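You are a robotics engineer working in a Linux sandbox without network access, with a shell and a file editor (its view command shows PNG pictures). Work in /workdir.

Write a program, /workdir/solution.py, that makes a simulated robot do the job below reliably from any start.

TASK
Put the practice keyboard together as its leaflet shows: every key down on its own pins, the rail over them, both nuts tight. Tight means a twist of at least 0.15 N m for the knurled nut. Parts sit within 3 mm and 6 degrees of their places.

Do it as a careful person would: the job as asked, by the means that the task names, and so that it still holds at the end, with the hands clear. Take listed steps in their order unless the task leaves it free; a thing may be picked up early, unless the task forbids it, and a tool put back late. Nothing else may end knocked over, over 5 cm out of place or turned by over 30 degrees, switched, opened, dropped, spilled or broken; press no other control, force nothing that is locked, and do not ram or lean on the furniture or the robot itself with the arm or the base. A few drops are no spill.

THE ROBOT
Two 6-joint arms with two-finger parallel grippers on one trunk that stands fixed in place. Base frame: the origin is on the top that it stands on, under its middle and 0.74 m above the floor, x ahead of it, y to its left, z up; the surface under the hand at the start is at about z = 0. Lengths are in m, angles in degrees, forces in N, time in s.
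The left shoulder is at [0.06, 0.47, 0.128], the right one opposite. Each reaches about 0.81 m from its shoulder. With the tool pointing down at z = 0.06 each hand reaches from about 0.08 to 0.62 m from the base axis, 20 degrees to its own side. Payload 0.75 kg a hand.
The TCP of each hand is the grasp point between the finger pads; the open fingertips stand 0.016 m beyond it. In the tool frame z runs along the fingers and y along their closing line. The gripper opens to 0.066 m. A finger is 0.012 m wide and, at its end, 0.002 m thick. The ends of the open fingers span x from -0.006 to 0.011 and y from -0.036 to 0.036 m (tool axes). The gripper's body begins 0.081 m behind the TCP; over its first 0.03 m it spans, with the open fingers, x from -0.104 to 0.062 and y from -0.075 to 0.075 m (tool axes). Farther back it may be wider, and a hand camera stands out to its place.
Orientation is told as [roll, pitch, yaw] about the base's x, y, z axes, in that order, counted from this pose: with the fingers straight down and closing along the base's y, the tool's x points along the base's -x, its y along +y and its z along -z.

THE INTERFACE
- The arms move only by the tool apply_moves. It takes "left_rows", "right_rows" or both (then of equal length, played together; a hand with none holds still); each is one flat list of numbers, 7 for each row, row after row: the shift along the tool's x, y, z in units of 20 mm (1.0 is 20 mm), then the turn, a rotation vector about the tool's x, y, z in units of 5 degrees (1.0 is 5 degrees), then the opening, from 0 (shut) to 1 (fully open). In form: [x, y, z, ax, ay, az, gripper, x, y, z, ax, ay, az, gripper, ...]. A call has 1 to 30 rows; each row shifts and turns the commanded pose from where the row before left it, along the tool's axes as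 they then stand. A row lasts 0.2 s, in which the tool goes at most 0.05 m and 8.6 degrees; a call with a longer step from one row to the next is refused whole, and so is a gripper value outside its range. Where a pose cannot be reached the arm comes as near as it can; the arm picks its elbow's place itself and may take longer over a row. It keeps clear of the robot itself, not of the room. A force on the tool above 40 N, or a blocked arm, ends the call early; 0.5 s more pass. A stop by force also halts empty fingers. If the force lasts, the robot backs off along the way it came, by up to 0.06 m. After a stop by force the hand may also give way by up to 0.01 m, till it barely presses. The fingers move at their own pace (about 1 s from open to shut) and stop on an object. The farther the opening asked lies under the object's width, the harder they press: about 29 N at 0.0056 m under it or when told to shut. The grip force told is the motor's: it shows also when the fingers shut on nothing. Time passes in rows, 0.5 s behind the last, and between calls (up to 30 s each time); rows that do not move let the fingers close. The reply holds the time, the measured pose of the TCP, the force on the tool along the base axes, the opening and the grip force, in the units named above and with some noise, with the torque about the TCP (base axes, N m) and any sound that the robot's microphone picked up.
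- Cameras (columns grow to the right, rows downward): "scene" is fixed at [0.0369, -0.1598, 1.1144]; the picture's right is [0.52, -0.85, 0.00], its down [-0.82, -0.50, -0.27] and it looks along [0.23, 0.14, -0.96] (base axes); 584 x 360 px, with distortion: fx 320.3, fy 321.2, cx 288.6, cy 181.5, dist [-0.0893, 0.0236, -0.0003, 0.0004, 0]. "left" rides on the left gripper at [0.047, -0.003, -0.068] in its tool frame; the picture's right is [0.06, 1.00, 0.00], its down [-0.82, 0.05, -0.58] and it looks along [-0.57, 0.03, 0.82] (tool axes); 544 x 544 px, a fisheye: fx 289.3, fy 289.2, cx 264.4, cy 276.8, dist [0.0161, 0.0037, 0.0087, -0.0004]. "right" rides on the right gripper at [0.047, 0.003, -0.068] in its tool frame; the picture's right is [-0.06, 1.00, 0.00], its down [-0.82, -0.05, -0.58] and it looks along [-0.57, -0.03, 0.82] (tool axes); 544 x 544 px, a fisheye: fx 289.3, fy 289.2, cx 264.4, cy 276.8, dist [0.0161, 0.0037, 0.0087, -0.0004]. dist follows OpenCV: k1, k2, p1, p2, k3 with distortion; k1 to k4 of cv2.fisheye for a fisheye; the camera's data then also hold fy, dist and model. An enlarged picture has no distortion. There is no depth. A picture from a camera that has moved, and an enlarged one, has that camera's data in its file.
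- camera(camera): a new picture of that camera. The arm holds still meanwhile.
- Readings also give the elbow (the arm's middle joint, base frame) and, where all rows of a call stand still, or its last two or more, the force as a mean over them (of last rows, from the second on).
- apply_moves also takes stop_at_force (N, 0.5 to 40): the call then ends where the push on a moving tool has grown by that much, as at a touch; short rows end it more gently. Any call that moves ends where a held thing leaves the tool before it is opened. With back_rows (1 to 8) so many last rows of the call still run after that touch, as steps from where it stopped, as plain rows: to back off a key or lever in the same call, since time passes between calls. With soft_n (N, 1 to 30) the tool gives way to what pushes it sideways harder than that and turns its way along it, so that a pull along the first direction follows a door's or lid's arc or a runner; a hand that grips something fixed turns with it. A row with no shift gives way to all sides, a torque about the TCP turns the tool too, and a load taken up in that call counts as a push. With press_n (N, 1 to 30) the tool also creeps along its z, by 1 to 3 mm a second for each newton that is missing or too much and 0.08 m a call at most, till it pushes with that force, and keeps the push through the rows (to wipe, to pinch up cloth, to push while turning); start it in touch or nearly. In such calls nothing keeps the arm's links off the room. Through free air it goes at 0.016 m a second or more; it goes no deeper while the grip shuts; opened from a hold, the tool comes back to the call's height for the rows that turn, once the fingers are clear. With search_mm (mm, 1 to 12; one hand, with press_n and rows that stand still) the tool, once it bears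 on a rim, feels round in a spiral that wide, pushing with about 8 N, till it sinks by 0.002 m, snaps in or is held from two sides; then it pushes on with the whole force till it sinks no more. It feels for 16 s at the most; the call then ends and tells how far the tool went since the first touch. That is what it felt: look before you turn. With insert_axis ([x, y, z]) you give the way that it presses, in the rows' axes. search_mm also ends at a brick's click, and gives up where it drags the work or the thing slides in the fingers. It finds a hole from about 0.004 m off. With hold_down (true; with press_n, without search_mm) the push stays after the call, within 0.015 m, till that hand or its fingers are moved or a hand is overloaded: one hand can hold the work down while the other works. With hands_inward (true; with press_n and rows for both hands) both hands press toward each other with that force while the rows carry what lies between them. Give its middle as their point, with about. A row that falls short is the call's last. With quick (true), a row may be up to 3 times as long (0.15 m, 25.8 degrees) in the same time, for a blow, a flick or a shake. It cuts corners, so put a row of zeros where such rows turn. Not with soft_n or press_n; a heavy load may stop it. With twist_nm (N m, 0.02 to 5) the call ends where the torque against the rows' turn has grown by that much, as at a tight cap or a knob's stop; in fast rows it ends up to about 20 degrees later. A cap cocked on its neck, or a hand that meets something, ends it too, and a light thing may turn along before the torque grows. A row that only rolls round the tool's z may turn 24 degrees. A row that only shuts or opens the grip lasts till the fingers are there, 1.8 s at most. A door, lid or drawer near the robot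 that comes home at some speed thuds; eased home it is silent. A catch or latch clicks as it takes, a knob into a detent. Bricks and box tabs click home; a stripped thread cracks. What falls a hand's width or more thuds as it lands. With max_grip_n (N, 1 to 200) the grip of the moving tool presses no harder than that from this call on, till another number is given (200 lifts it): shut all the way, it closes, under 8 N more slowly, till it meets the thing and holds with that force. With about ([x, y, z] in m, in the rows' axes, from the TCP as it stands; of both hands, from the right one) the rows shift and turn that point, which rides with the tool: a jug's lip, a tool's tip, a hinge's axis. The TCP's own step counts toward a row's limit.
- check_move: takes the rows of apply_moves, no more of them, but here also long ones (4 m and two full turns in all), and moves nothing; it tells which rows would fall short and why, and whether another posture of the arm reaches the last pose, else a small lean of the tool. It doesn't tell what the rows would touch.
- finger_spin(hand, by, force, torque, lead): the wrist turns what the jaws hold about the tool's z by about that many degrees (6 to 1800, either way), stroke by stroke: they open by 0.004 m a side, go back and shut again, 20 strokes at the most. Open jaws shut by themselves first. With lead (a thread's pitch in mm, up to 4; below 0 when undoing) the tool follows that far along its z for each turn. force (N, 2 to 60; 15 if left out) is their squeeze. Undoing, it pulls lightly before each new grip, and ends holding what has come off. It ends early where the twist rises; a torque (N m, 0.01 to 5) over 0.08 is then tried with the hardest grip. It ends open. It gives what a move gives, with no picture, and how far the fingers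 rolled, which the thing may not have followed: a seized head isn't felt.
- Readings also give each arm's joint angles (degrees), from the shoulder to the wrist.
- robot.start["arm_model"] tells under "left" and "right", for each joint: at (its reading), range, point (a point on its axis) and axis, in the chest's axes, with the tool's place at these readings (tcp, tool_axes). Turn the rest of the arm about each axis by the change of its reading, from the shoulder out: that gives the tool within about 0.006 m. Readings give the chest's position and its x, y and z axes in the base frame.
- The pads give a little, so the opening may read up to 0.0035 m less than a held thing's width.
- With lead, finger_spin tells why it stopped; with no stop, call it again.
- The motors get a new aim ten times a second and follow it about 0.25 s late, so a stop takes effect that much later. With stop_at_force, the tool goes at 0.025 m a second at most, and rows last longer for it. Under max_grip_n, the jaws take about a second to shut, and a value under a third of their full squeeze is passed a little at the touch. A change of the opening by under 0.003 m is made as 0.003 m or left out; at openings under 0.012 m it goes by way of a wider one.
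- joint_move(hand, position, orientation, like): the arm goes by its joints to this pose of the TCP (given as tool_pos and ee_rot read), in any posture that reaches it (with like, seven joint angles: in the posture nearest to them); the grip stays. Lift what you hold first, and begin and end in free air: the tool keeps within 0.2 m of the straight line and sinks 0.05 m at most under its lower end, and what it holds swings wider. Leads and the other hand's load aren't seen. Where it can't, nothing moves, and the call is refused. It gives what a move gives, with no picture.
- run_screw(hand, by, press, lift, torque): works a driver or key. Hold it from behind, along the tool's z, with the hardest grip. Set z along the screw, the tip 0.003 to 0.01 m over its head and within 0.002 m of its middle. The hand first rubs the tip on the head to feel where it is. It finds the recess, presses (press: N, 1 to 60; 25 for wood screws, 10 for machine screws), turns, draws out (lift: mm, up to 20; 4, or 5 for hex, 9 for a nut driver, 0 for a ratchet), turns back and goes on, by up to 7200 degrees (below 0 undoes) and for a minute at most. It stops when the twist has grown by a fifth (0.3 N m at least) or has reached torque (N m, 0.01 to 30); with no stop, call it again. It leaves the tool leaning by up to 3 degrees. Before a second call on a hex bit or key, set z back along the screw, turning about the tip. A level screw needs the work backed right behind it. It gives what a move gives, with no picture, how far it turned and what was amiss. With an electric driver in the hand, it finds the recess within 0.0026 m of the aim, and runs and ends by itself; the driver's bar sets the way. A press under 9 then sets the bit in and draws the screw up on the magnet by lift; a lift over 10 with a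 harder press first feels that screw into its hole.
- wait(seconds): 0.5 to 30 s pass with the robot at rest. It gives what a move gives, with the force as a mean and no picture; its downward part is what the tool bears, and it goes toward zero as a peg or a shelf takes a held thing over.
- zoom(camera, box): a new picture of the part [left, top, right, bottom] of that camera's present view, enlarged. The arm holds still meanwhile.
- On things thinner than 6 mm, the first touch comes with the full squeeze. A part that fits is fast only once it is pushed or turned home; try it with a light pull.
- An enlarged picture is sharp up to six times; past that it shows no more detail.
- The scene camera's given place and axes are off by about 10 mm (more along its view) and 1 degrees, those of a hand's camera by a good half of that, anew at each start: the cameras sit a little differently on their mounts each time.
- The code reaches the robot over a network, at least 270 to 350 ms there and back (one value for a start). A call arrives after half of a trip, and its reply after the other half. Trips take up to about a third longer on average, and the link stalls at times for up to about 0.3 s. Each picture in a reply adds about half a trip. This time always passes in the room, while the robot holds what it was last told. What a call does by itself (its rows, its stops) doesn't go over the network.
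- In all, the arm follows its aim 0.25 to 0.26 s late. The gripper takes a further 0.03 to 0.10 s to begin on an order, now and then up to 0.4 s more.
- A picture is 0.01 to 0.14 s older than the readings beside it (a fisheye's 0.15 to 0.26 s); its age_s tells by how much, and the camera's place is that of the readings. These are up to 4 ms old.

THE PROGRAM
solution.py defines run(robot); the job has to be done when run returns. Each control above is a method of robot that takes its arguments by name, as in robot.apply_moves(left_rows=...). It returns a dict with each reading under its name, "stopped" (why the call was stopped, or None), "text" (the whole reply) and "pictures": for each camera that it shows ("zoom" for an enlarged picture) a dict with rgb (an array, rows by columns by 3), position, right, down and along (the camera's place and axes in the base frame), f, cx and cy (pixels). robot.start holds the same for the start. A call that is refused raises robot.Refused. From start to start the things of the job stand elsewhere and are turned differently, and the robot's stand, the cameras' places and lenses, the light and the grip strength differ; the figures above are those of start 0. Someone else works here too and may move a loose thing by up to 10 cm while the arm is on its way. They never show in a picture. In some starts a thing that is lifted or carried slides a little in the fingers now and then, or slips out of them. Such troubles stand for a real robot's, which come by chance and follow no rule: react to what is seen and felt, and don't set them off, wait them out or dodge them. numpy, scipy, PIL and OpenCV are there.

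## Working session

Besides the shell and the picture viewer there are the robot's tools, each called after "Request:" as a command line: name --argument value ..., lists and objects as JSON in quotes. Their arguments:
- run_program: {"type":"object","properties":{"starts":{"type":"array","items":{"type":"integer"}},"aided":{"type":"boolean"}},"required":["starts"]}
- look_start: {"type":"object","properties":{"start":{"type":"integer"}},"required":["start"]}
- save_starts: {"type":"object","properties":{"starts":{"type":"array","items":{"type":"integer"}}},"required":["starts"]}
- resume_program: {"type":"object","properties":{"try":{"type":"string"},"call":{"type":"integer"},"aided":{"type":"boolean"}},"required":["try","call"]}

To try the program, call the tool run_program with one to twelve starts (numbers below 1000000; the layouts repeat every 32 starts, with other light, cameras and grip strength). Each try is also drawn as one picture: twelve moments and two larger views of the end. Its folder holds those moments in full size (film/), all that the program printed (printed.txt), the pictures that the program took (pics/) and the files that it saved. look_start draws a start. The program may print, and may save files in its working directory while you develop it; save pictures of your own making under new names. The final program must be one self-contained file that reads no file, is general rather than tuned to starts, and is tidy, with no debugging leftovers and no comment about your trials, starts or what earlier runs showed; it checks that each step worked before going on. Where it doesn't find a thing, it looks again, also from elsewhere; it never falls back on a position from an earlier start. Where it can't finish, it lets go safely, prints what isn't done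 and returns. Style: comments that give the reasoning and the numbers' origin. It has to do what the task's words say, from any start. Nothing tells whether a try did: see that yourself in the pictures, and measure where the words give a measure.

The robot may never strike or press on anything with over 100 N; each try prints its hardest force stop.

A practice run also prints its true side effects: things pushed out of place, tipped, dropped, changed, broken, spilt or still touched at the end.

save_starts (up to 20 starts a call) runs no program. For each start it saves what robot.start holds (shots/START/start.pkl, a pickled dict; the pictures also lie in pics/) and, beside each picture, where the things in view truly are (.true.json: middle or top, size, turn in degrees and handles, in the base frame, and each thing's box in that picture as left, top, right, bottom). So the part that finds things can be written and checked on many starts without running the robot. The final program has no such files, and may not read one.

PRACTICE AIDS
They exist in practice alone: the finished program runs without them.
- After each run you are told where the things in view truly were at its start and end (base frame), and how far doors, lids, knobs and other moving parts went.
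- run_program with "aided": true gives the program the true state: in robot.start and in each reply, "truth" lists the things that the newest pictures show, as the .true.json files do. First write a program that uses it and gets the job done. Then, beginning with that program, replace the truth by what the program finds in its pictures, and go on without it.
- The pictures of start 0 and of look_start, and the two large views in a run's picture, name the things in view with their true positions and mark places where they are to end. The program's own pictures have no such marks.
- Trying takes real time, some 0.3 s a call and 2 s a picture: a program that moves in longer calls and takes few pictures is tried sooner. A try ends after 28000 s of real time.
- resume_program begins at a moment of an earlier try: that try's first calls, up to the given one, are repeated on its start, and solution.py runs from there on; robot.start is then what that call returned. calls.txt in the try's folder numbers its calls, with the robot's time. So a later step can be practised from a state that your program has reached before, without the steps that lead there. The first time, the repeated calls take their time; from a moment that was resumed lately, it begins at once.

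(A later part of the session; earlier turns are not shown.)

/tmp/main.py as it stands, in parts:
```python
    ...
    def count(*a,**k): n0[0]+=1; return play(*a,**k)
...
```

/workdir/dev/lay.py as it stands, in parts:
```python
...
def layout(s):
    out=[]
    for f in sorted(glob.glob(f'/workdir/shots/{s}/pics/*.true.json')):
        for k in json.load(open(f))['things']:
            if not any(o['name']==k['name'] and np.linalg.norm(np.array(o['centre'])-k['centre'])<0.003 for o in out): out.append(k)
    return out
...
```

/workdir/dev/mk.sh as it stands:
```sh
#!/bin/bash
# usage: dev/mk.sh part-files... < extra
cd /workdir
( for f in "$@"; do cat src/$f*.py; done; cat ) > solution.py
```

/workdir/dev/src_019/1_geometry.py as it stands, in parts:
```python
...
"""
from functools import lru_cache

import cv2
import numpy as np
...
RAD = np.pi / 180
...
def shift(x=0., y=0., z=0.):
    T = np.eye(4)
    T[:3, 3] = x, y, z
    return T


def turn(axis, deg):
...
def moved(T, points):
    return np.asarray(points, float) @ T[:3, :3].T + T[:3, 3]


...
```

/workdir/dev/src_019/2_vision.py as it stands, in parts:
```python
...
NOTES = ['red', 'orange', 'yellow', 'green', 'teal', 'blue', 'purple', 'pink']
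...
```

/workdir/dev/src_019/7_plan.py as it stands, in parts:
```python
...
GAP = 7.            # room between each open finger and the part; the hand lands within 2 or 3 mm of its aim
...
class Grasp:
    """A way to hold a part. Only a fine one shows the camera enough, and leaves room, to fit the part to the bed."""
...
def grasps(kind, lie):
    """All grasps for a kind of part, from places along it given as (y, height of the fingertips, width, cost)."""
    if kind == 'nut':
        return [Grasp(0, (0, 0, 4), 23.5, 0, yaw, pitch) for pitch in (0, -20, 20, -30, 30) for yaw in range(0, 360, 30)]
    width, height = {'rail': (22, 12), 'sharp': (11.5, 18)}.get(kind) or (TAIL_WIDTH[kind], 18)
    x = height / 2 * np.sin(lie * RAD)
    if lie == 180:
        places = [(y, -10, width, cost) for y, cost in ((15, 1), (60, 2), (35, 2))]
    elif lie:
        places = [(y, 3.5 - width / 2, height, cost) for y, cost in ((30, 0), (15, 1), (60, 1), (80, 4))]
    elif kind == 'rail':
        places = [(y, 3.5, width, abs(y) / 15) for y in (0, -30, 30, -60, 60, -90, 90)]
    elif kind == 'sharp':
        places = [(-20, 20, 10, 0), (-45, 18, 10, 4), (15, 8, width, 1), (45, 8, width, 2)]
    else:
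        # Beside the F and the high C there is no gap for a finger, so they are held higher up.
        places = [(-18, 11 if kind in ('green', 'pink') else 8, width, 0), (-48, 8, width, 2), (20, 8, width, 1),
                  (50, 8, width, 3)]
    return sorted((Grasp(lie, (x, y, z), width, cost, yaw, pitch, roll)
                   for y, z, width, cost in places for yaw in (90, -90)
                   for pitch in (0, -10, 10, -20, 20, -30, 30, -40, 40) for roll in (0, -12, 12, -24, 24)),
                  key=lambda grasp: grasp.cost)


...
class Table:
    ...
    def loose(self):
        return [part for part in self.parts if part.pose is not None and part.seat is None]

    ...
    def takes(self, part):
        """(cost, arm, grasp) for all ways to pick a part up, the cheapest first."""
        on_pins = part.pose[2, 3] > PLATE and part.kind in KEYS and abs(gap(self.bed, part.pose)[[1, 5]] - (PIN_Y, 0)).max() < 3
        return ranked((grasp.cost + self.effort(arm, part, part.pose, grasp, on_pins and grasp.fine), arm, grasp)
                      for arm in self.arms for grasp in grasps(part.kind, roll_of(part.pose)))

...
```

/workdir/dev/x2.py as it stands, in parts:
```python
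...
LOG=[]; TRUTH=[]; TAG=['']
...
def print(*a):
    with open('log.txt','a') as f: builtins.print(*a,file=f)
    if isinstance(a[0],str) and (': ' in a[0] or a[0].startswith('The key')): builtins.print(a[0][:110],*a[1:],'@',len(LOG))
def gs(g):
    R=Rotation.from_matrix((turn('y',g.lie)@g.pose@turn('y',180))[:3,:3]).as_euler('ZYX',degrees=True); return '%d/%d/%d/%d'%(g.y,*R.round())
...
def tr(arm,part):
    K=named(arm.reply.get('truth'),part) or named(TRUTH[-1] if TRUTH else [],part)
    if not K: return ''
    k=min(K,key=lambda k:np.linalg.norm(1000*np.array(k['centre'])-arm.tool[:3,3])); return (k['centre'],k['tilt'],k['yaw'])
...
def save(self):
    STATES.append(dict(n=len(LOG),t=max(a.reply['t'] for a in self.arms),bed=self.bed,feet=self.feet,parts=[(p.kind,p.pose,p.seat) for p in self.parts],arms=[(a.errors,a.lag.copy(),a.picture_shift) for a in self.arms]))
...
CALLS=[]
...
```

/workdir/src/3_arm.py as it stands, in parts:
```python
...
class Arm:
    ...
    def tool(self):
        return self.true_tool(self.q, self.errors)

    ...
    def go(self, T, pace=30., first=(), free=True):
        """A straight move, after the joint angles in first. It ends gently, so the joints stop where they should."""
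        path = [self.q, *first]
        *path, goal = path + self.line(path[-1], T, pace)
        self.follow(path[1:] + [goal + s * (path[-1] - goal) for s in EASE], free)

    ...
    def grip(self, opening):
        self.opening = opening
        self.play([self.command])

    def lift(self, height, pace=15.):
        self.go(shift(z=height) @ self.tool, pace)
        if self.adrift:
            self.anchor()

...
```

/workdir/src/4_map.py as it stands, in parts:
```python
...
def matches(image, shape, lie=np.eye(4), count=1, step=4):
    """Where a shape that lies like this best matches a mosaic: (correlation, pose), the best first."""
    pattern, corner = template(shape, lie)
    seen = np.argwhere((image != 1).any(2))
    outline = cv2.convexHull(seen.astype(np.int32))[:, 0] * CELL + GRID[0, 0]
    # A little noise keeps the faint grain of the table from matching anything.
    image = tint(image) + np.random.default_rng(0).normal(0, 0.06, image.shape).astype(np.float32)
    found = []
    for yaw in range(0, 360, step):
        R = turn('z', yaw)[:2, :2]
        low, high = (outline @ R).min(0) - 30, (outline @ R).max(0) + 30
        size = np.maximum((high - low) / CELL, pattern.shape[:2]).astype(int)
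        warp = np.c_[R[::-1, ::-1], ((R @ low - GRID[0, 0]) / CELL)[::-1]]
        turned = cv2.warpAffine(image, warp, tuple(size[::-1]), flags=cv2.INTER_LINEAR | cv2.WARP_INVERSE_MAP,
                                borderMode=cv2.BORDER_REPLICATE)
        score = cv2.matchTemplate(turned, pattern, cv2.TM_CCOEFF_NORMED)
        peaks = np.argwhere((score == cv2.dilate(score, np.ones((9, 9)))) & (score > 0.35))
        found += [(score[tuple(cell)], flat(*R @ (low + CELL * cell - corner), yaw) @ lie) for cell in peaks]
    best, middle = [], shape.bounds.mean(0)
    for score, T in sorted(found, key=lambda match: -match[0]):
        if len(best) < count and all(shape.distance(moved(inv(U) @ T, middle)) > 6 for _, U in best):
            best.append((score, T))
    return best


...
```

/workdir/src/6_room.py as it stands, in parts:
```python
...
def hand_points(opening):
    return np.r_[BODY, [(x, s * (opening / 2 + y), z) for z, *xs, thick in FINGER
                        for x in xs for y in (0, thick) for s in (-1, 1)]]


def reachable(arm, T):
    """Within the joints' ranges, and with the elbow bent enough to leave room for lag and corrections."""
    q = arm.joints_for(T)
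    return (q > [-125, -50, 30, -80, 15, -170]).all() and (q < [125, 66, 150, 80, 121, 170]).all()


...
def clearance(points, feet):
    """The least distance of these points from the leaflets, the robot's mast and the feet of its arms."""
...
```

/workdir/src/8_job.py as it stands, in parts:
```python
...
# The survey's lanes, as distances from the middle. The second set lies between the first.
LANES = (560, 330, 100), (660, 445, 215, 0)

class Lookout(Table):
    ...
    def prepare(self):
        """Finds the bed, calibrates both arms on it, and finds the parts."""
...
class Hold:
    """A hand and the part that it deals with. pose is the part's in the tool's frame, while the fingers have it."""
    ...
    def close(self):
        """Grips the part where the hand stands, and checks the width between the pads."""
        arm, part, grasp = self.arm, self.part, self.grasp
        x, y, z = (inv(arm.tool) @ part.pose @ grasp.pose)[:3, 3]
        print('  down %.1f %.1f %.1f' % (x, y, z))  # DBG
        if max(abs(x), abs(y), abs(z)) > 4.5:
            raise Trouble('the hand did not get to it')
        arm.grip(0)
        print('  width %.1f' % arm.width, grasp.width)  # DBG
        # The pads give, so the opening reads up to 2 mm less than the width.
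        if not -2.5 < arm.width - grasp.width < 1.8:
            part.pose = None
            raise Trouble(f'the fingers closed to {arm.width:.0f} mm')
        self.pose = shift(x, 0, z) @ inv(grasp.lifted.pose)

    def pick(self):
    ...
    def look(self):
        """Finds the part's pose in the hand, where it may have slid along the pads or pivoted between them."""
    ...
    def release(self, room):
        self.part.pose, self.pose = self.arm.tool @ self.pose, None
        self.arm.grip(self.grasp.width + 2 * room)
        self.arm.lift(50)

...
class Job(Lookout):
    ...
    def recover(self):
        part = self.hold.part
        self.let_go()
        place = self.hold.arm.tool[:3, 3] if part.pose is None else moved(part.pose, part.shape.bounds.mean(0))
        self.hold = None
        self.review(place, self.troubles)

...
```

```bash
cd /workdir; for s in 34 62 43; do echo == $s; awk '/^rail/{f=1} /^nut/{f=0} f' runs/019_start$s/log.txt | cut -c1-130 | head -34; done; python3 - <<'E'
import sys; sys.path.insert(0,'dev')
from lay import *
for s in range(32):
    L=layout(s); b=[k for k in L if k['name']=='key bed'][0]; r=[k for k in L if 'rail' in k['name']]; n=[k for k in L if 'knurled' in k['name']]
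    print(s,'bed',np.round(np.array(b['centre'][:2])*1000),b['yaw'],'rail',[(np.round(np.array(k['centre'][:2])*1000),k['yaw']) for k in r],'nut',[np.round(np.array(k['centre'][:2])*1000) for k in n])
E
```

```text
== 34
rail left 0/90/-30/-12 (array([271.76,   4.93]), -76) t 900.8
  sight 135 0.90 [ 0.26 -1.04 -0.22 -0.25 -0.16 -0.01] 
  sight 136 0.58 [ 0.1   0.04 -1.27  0.43  0.07  0.19] 
  down 2.7 1.6 4.6
rail: the hand did not get to it
  review rail 0.89 [-0.02  1.22  0.61 -0.34 -0.5  -0.08]
rail left 0/90/-30/-12 (array([271.76,   4.93]), -76) t 1014.0
  sight 140 0.91 [-0.12 -1.45  0.54  0.09  0.43 -0.13] 
  sight 141 0.43 [-0.16 -0.03 -0.16 -0.09  0.15  0.06] 
  down 1.8 -0.6 4.0
  width 22.3 22
  held 142 0.46 7 [ 0.01 -0.   -0.33  0.03 -0.    1.02]
  held 143 0.94 1 [-0.11  0.01 -0.1  -0.1   0.04  0.09]
rail right 0/90/0/0 goal t 966.4
  sight 144 0.92 [ 0.97 -0.4  -0.5  -0.14  0.   -0.3 ] 
  sight 145 0.96 [ 0.02 -0.13 -0.23 -0.03  0.    0.07] 
  down 1.0 1.0 2.2
  width 20.7 22
  held 146 0.99 1 [ 0.25  0.01 -0.01  0.15  0.02  0.12]
  held 147 0.91 1 [ 0.09  0.01  0.31 -0.18  0.01  0.08]
  bed 147 ['0.73'] [ 0.02 -0.41 -1.71 -0.42  0.22  0.14]
  held 148 0.98 1 [ 0.02 -0.01  0.06 -0.01  0.    0.01]
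  bed 148 ['0.66'] [-0.04  0.15 -1.62 -0.51  0.24  0.05]
  settled [-0.05  0.52 33.65] ([0.348, -0.204, 0.087], 1, 92.0)
   rub 0 [-0.24  0.15 14.57] [-1.5, 0.9, 3.1]
   rub 0 [-0.02  1.04  8.39] [-0.2, 0.3, 3.0]
  held 149 0.91 1 [ 0.02  0.   -0.02 -0.08  0.01 -0.  ]
  bed 149 ['0.65'] [ 0.17  0.08 -1.57 -0.62  0.22  0.02]
  off [ 0.71 -0.32  8.33 -0.2  -0.13 -0.11] [-0.2, 0.3, 3.0] ([0.349, -0.204, 0.062], 1, 91.0)
  bed 150 ['0.65'] [-0.04  0.03 -1.51 -0.64  0.12 -0.04]
  SEATED 150 0.81 [ 0.65 -0.1   1.27 -0.16  0.05 -0.12] ([0.349, -0.204, 0.055], 0, 91.0)
== 62
rail left 0/90/20/24 (array([140.58,  -9.14]), -35) t 889.0
  sight 129 0.63 [ -0.33 -14.28  -1.3   -0.12  -0.    -0.3 ] 
  sight 130 0.47 [ 0.2  -0.1   0.64 -0.11  0.01  0.06] 
  down -2.7 -1.0 3.6
  width 0.0 22
rail: the fingers closed to 0 mm
  found rail 1.36 0.93 [595.17  69.23  -2.34] 104 0 err 7
rail left 60/-90/-40/-24 (array([  92.04, -215.69]), -27) t 988.6
  sight 134 0.49 [ 0.54  0.43 -1.1   0.36 -0.01 -0.01] 
  sight 135 0.79 [ 0.52 -0.14 -0.42 -0.31 -0.12  0.37] 
  down 7.1 1.2 5.9
rail: the hand did not get to it
  review rail 0.79 [-0.88 -0.47 -0.7   0.16 -0.19 -0.36]
rail left 60/-90/-40/-24 (array([129.92,  59.37]), -109) t 1054.3
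  sight 139 0.49 [ 0.48  0.88  0.95  0.22  0.31 -0.03] 
  sight 140 0.64 [ 0.98 -0.85  0.12 -0.17 -0.25  0.24] 
  down 5.9 3.2 5.0
rail: the hand did not get to it
  review rail 0.91 [-1.65 -0.06 -0.63  0.14 -0.3  -0.25]
rail left 60/-90/-40/-24 (array([129.92,  59.37]), -109) t 1113.2
  sight 144 0.47 [0.76 0.97 0.54 0.05 0.56 0.03] 
  sight 145 0.75 [ 0.29 -0.39 -0.2  -0.34 -0.18  0.28] 
  down 5.8 2.8 6.0
rail: the hand did not get to it
  review rail 0.81 [-0.98 -0.59 -0.78  0.23 -0.06 -0.37]
rail left 60/-90/-40/-24 (array([129.92,  59.37]), -109) t 1167.0
  sight 149 0.42 [ 1.    0.66  2.25 -0.56  0.23  0.31] 
  sight 150 0.75 [ 0.11 -0.24 -1.51  0.22 -0.13  0.16] 
  down 6.3 3.2 5.7
rail: the hand did not get to it
  review rail 0.88 [-1.33 -0.71 -1.78  0.25 -0.06 -0.45]
rail left 60/-90/-40/-24 (array([129.92,  59.37]), -109) t 1227.5
  sight 154 0.41 [ 1.3   1.2   3.14 -0.44  0.21  0.25] 
  sight 155 0.77 [-0.22 -0.37 -1.26  0.34 -0.19  0.08] 
== 43
rail right 0/90/-10/-12 (array([271.76,   4.93]), -76) t 971.6
  sight 133 0.53 [-1.14  0.03 -0.46 -0.18  0.06 -0.08] 
  sight 134 0.45 [-0.99 -0.21  0.84 -0.59 -0.2  -0.29] 
  down -0.5 0.9 1.1
  width 22.3 22
  held 135 0.94 1 [-0.5   0.01 -1.03  0.61  0.07  0.63]
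  held 136 0.98 1 [ 0.    0.03 -0.45  0.2   0.07 -0.03]
rail right 0/90/0/0 goal t 1002.8
  sight 137 0.93 [-0.36 -0.65 -1.24 -0.1   0.   -0.07] 
  sight 138 0.94 [-0.22 -0.04 -0.35 -0.    0.02 -0.  ] 
  down -1.7 0.9 -2.1
  width 20.8 22
  held 139 1.00 1 [-0.62  0.03 -0.49  1.21 -0.02  0.09]
  held 140 0.84 3 [ 0.11  0.09 -0.01 -0.13  0.03  0.03]
  bed 140 ['0.62'] [ 0.28 -0.36 -1.07 -0.61 -0.56  0.02]
  held 141 0.96 1 [ 0.06  0.09 -0.21  0.13  0.03  0.04]
  bed 141 ['0.57'] [-0.04 -0.1  -1.39 -0.69 -0.59  0.04]
  settled [ 0.19  0.3  32.52] ([0.301, -0.201, 0.087], 0, -3.0)
   rub 0 [ 1.62  0.84 14.54] [0.6, 1.0, 2.3]
   rub 0 [1.64 0.76 8.02] [-1.0, 0.2, 3.8]
  held 142 0.93 1 [ 0.03  0.05 -0.18 -0.13  0.02  0.04]
  bed 142 ['0.52'] [ 0.27 -0.02 -1.07 -0.75 -0.74 -0.1 ]
  off [ 0.59 -1.2   7.34 -0.01  0.18 -0.  ] [-1.0, 0.2, 3.8] ([0.303, -0.201, 0.062], 1, -3.0)
  bed 143 ['0.56'] [-0.12  0.4  -1.37 -0.73 -0.79  0.06]
  SEATED 143 0.90 [ 0.69 -0.03 -0.15  0.52  0.08 -0.02] ([0.303, -0.201, 0.055], 0, -3.0)
0 bed [305. -25.] -99.0 rail [(array([475., 265.]), -90.0)] nut [array([ 571., -351.])]
1 bed [243. -10.] -179.0 rail [(array([453., 303.]), -89.0)] nut [array([468., -41.])]
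2 bed [ 317. -204.] -89.0 rail [(array([571.,  38.]), 11.0)] nut [array([ 471., -554.])]
3 bed [325. -30.] -91.0 rail [(array([502., 352.]), -80.0)] nut [array([ 590., -284.])]
4 bed [313. -20.] -92.0 rail [(array([560., 310.]), -134.0)] nut [array([ 479., -199.])]
5 bed [287. -80.] 5.0 rail [(array([420., 224.]), -92.0)] nut [array([ 421., -361.])]
6 bed [ 302. -147.] -86.0 rail [(array([557., 262.]), -80.0)] nut [array([ 465., -178.])]
7 bed [ 326. -105.] 1.0 rail [(array([513., 253.]), 110.0)] nut [array([ 493., -472.])]
8 bed [317. -27.] -97.0 rail [(array([550., 369.]), -125.0)] nut [array([ 488., -363.])]
9 bed [309. -37.] -90.0 rail [(array([478., 258.]), -88.0)] nut [array([ 525., -336.])]
10 bed [272. -31.] -177.0 rail [(array([355., 387.]), -5.0)] nut [array([ 589., -255.])]
11 bed [ 300. -233.] -3.0 rail [(array([467., -31.]), -90.0)] nut [array([ 478., -555.])]
12 bed [ 320. -120.] -83.0 rail [(array([465., 182.]), -92.0)] nut [array([ 435., -294.])]
13 bed [321. -22.] -88.0 rail [(array([570., 275.]), 169.0)] nut [array([ 586., -326.])]
14 bed [329. -27.] -92.0 rail [(array([456., 279.]), -90.0)] nut [array([ 446., -299.])]
15 bed [ 252. -223.] 81.0 rail [(array([ 424., -217.]), -88.0)] nut [array([ 399., -653.])]
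16 bed [ 366. -223.] -89.0 rail [(array([571., 118.]), 122.0)] nut [array([ 484., -645.])]
17 bed [302. -15.] -94.0 rail [(array([468., 315.]), -95.0)] nut [array([ 418., -191.])]
18 bed [ 286. -122.] -89.0 rail [(array([477., 171.]), -91.0)] nut [array([ 571., -387.])]
19 bed [ 241. -122.] -82.0 rail [(array([433., 191.]), -91.0)] nut [array([ 404., -531.])]
20 bed [321. -21.] -94.0 rail [(array([569., 323.]), 144.0)] nut [array([ 513., -424.])]
21 bed [327. -63.] -91.0 rail [(array([488., 229.]), -90.0)] nut [array([ 452., -231.])]
22 bed [327. -65.] -84.0 rail [(array([470., 234.]), -92.0)] nut [array([ 593., -464.])]
23 bed [ 298. -128.] -99.0 rail [(array([565., 233.]), -98.0)] nut [array([ 470., -123.])]
24 bed [ 340. -215.] -94.0 rail [(array([511., 163.]), 71.0)] nut [array([ 560., -489.])]
25 bed [291. -27.] -80.0 rail [(array([533., 379.]), -118.0)] nut [array([ 477., -455.])]
26 bed [316. -79.] -93.0 rail [(array([548., 327.]), 125.0)] nut [array([ 393., -350.])]
27 bed [ 317. -231.] -90.0 rail [(array([526., 178.]), -77.0)] nut [array([ 469., -254.])]
28 bed [323. -17.] -8.0 rail [(array([468., 257.]), -95.0)] nut [array([ 418., -253.])]
29 bed [247. -41.] 89.0 rail [(array([482., 226.]), -87.0)] nut [array([ 415., -118.])]
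30 bed [ 335. -224.] -89.0 rail [(array([587.,  77.]), -166.0)] nut [array([ 542., -578.])]
31 bed [ 236. -108.] -88.0 rail [(array([463., 178.]), -88.0)] nut [array([ 527., -430.])]
```

```bash
cd /workdir; python3 - <<'E'
import re
def sub(f,a,b):
    s=open(f).read(); assert s.count(a)==1,(f,a,s.count(a)); open(f,'w').write(s.replace(a,b))
P='src/7_plan.py'; J='src/8_job.py'
sub(P,'''    if lie == 180:
        places = [(y, -10, width, cost)''','''    floor = {0: 0, 180: -height}.get(lie, -width / 2)
    if lie == 180:
        places = [(y, -10, width, cost)''')
sub(P,'''    return sorted((Grasp(lie, (x, y, z), width, cost, yaw, pitch, roll)
                   for y, z, width, cost in places for yaw in (90, -90)
                   for pitch in (0, -10, 10, -20, 20, -30, 30, -40, 40) for roll in (0, -12, 12, -24, 24)),
                  key=lambda grasp: grasp.cost)''','''    found = []
    for (y, z, across, cost), yaw, pitch, roll in product(places, (90, -90), (0, -10, 10, -20, 20, -30, 30, -40, 40),
                                                          (0, -12, 12, -24, 24)):
        # A leaning hand's lowest corner stays 2 mm over the table, and its higher finger must still get 3.5 mm of the side.
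        tip, cant = abs(np.sin(pitch * RAD)), abs(np.sin(roll * RAD))
        if 2 + (across + GAP) * cant < (width if lie % 180 else height) - 3.5:
            found.append(Grasp(lie, (x, y, max(z, floor + 2 + 6 * tip + (across / 2 + GAP) * cant)), across, cost, yaw, pitch, roll))
    return sorted(found, key=lambda grasp: grasp.cost)''')
sub('src/1_geometry.py','from functools import lru_cache\n','from functools import lru_cache\nfrom itertools import product\n')
sub(J,'(660, 445, 215, 0)','(660, 445, 215, 40)')
sub(J,'''        # The pads give, so the opening reads up to 2 mm less than the width.
        if not -2.5 < arm.width''','''        # The pads give, so the opening reads up to 3.5 mm less than the width.
        if not -3.6 < arm.width''')
E
cat > dev/x3.py <<'E'
_job=Job
def run(robot):
    job=Job(robot); rng=np.random.default_rng(int(abs(robot.start['left_tool_pos'][1])*1e5))
    try:
        job.prepare(); job.save()
        kinds=[NOTES[rng.integers(8)],'nut','sharp',NOTES[rng.integers(8)]][:NDROP]
        for kind in kinds+['rail']:
            TAG[0]=kind
            try:
                C=[(t[0][0],t[0],p) for p in job.loose() if p.kind==kind and (t:=[k for k in job.takes(p) if kind!='rail' or abs(k[2].y)==90])]
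                if not C: print('none',kind); continue
                _,(c,arm,g),part=min(C,key=lambda c:c[0])
                print('DROP',kind,arm.side,gs(g),len(LOG))
                job.hold=h=Hold(job,arm,part,g); h.pick()
                if kind=='rail':
                    print('rail held',tr(arm,part)); arm.lift(50); h.look(); print('rail held',tr(arm,part)); arm.lift(-95); h.release(5); break
                U=shift(*rng.uniform((-25,-25,-10),(5,25,60)))@arm.tool@turn('x',rng.uniform(-35,35))@turn('y',rng.uniform(-15,15))
                if reachable(arm,U) and clearance(moved(U,hand_points(40)),job.feet)>20: arm.go(U,20)
                arm.grip(40); arm.lift(5)
                TAG[0]='review '+kind; job.recover(); job.save()
            except Trouble as e:
                print('trouble',kind,e)
                if job.hold: TAG[0]='review '+kind; job.recover()
    except Exception: builtins.print(traceback.format_exc()[-900:])
    finally: pickle.dump(LOG[:150],open('log.pkl','wb')); pickle.dump(CALLS,open('calls.pkl','wb')); pickle.dump(STATES,open('states.pkl','wb')); builtins.print('cpu %.0f'%time.process_time())
NDROP=4
E
cat dev/x2.py dev/x3.py | sed 's/^NDROP=4/NDROP=1/' | dev/mk.sh 1 2 3 4 5 6 7 8; python3 dev/names.py; python3 dev/q1.py 2 30 16 11 13 29
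```

```text
unused ['_job'] []
2 11s 3 ora:L>R sha:L>R rai:L90/-90/-20/-12>R nut:R(315, 0, 'r') (322, 0, 'r')
30 11s 3 ora:L>R sha:L>R rai:L0/90/-30/-12>R nut:R(322, 0, 'r') (315, 0, 'r')
16 11s 3 ora:L>R sha:L>R rai:L>R nut:R(322, 0, 'r') (322, 0, 'r')
11 12s 4 ora:L>R yel:L>R sha:L>R rai:L30/90/30/0>R nut:R(322, 0, 'r') (322, 0, 'r')
13 7s 1 pin:L>R nut:R(315, 0, 'l') (322, 0, 'r')
29 9s 1 ora:L>R yel:FAIL nut:R(322, 0, 'r') (322, 0, 'l')
```

Request:
run_program --starts '[66]' --aided true

```text
start 66: the program ran to its end; ended at 355 s after 121 calls; force stops 0; side effects: none; picture: runs/020_start66/film.png
truly, at the start (base frame, m): key bed middle [0.317, -0.204, 0.038], turned -89.0 degrees; red dot key middle [0.314, -0.487, 0.009], turned -86.0 degrees; sharp key middle [0.339, -0.007, 0.014], turned -92.0 degrees; orange dot key middle [0.423, 0.245, 0.009], turned -112.0 degrees; sharp key middle [0.321, -0.415, 0.014], turned -84.0 degrees; yellow dot key middle [0.253, 0.089, 0.009], turned -86.0 degrees; green dot key middle [0.342, -0.645, 0.009], turned -91.0 degrees; sharp key middle [0.387, -0.697, 0.014], turned -83.0 degrees; teal dot key middle [0.317, -0.048, 0.009], turned -93.0 degrees; sharp key middle [0.461, 0.114, 0.014], turned -99.0 degrees; blue dot key middle [0.282, -0.372, 0.009], turned -90.0 degrees; sharp key middle [0.323, -0.533, 0.014], turned -93.0 degrees; purple dot key middle [0.256, -0.588, 0.009], turned -84.0 degrees; pink dot key middle [0.302, 0.034, 0.009], turned -91.0 degrees; key stop rail middle [0.571, 0.038, 0.006], turned 11.0 degrees; knurled nut middle [0.471, -0.554, 0.007], turned -155.0 degrees
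truly, at the end (base frame, m): key bed middle [0.317, -0.204, 0.038], turned -89.0 degrees; red dot key middle [0.314, -0.487, 0.009], turned -86.0 degrees; sharp key middle [0.339, -0.007, 0.014], turned -92.0 degrees; orange dot key middle [0.423, 0.245, 0.009], turned -112.0 degrees; sharp key middle [0.321, -0.415, 0.014], turned -84.0 degrees; yellow dot key middle [0.253, 0.089, 0.009], turned -86.0 degrees; green dot key middle [0.342, -0.645, 0.009], turned -91.0 degrees; sharp key middle [0.387, -0.697, 0.014], turned -83.0 degrees; teal dot key middle [0.301, -0.042, 0.009], turned -96.0 degrees; sharp key middle [0.461, 0.114, 0.014], turned -99.0 degrees; blue dot key middle [0.282, -0.372, 0.009], turned -90.0 degrees; sharp key middle [0.323, -0.533, 0.014], turned -93.0 degrees; purple dot key middle [0.256, -0.588, 0.009], turned -84.0 degrees; pink dot key middle [0.302, 0.034, 0.009], turned -91.0 degrees; key stop rail middle [0.572, 0.032, 0.006], turned 7.0 degrees; knurled nut middle [0.471, -0.554, 0.007], turned -155.0 degrees
cpu 82
```

```bash
cd /workdir; cat runs/020_start66/log.txt | cut -c1-140; cat dev/x2.py dev/x3.py | dev/mk.sh 1 2 3 4 5 6 7 8
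```

```text
cal 18 [0.44 0.36 0.41 0.2  0.14 0.07] [ 313.09 -203.91] -88.88916156414315
  found blue 2.58 0.93 [ 283.85 -374.15   -1.44] -90 0 err 4
  found yellow 2.54 1.00 [257.67  85.21  -1.42] -86 0 err 2
  found orange 2.34 0.93 [428.22 242.32  -1.24] -112 0 err 1
  found pink 2.31 0.98 [306.64  34.37  -1.49] -91 0 err 1
  found purple 2.30 0.94 [ 258.42 -592.35   -1.92] -85 0 err 4
  found teal 2.26 0.58 [319.72 -47.22  -0.99] -93 0 err 3
  found green 2.20 0.89 [ 344.13 -639.98   -2.46] -91 0 err 4
  found red 2.10 0.66 [ 315.96 -482.15   -1.18] -86 0 err 4
  found sharp 1.35 0.76 [ 297.58 -417.29   -2.32] -85 0 err 4
  found sharp 1.19 0.67 [ 299.1  -532.05   -0.85] -94 0 err 4
  found sharp 1.13 0.58 [316.19  -7.39  -0.54] -93 0 err 3
  found sharp 1.09 0.63 [439.71 115.54  -1.09] -99 0 err 2
  found sharp 1.05 0.88 [ 362.46 -699.12   -2.79] -83 0 err 5
  found rail 1.12 0.57 [569.35  36.06  -1.02] 100 0 err 3
  found nut 1.50 0.99 [ 465.52 -554.57    0.59] 0 0 err 6
  found nut 1.34 0.93 [ 596.61 -544.02    0.24] 0 0 err 126
DROP teal right -18/90/0/0 36
  sight 36 1.00 [-0.24 -0.13 -1.31 -0.31 -0.    0.04] 0.97
  sight 37 1.00 [ 0.07  0.17 -0.38  0.01  0.01 -0.  ] 0.70
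  down 0.7 0.2 0.2
  width 11.2 12.3
  held 38 0.88 1 [-0.05 -0.25  0.68  0.04  0.03  0.05]
  held 39 0.04 7 [-0.83  6.68 12.66 33.06 -0.19  0.32]
  review teal 0.00 [-0.9   0.27  0.72 -0.   -0.04 -1.11]
  bed 42 ['0.57'] [-0.01  0.24  0.49  0.09  0.02  0.2 ]
  found teal 2.50 0.86 [306.13 -38.51  -3.61] -96 0 err 4
DROP rail left 90/90/20/12 43
  sight 43 0.86 [-0.   -0.02 -0.79 -0.12  0.35  0.1 ] 
  sight 44 0.58 [ 0.11 -0.03  0.09 -0.12 -0.36  0.13] 
  down -0.1 0.7 -0.8
  width 22.2 22
  held 45 0.80 3 [ 1.02 -0.   -0.48 -0.47  0.01  0.77]
rail held ([0.572, 0.033, 0.046], 6, 7.0)
  held 46 0.79 3 [ 0.04 -0.01 -0.34  0.11 -0.03  0.06]
rail held ([0.571, 0.032, 0.099], 6, 7.0)
```

```bash
cd /workdir; sed -i 's/arm.grip(40); arm.lift(5)/arm.grip(40); part.pose,h.pose=arm.tool@h.pose,None/' dev/x3.py; cat dev/x2.py dev/x3.py | dev/mk.sh 1 2 3 4 5 6 7 8
```

```text
(no output)
```

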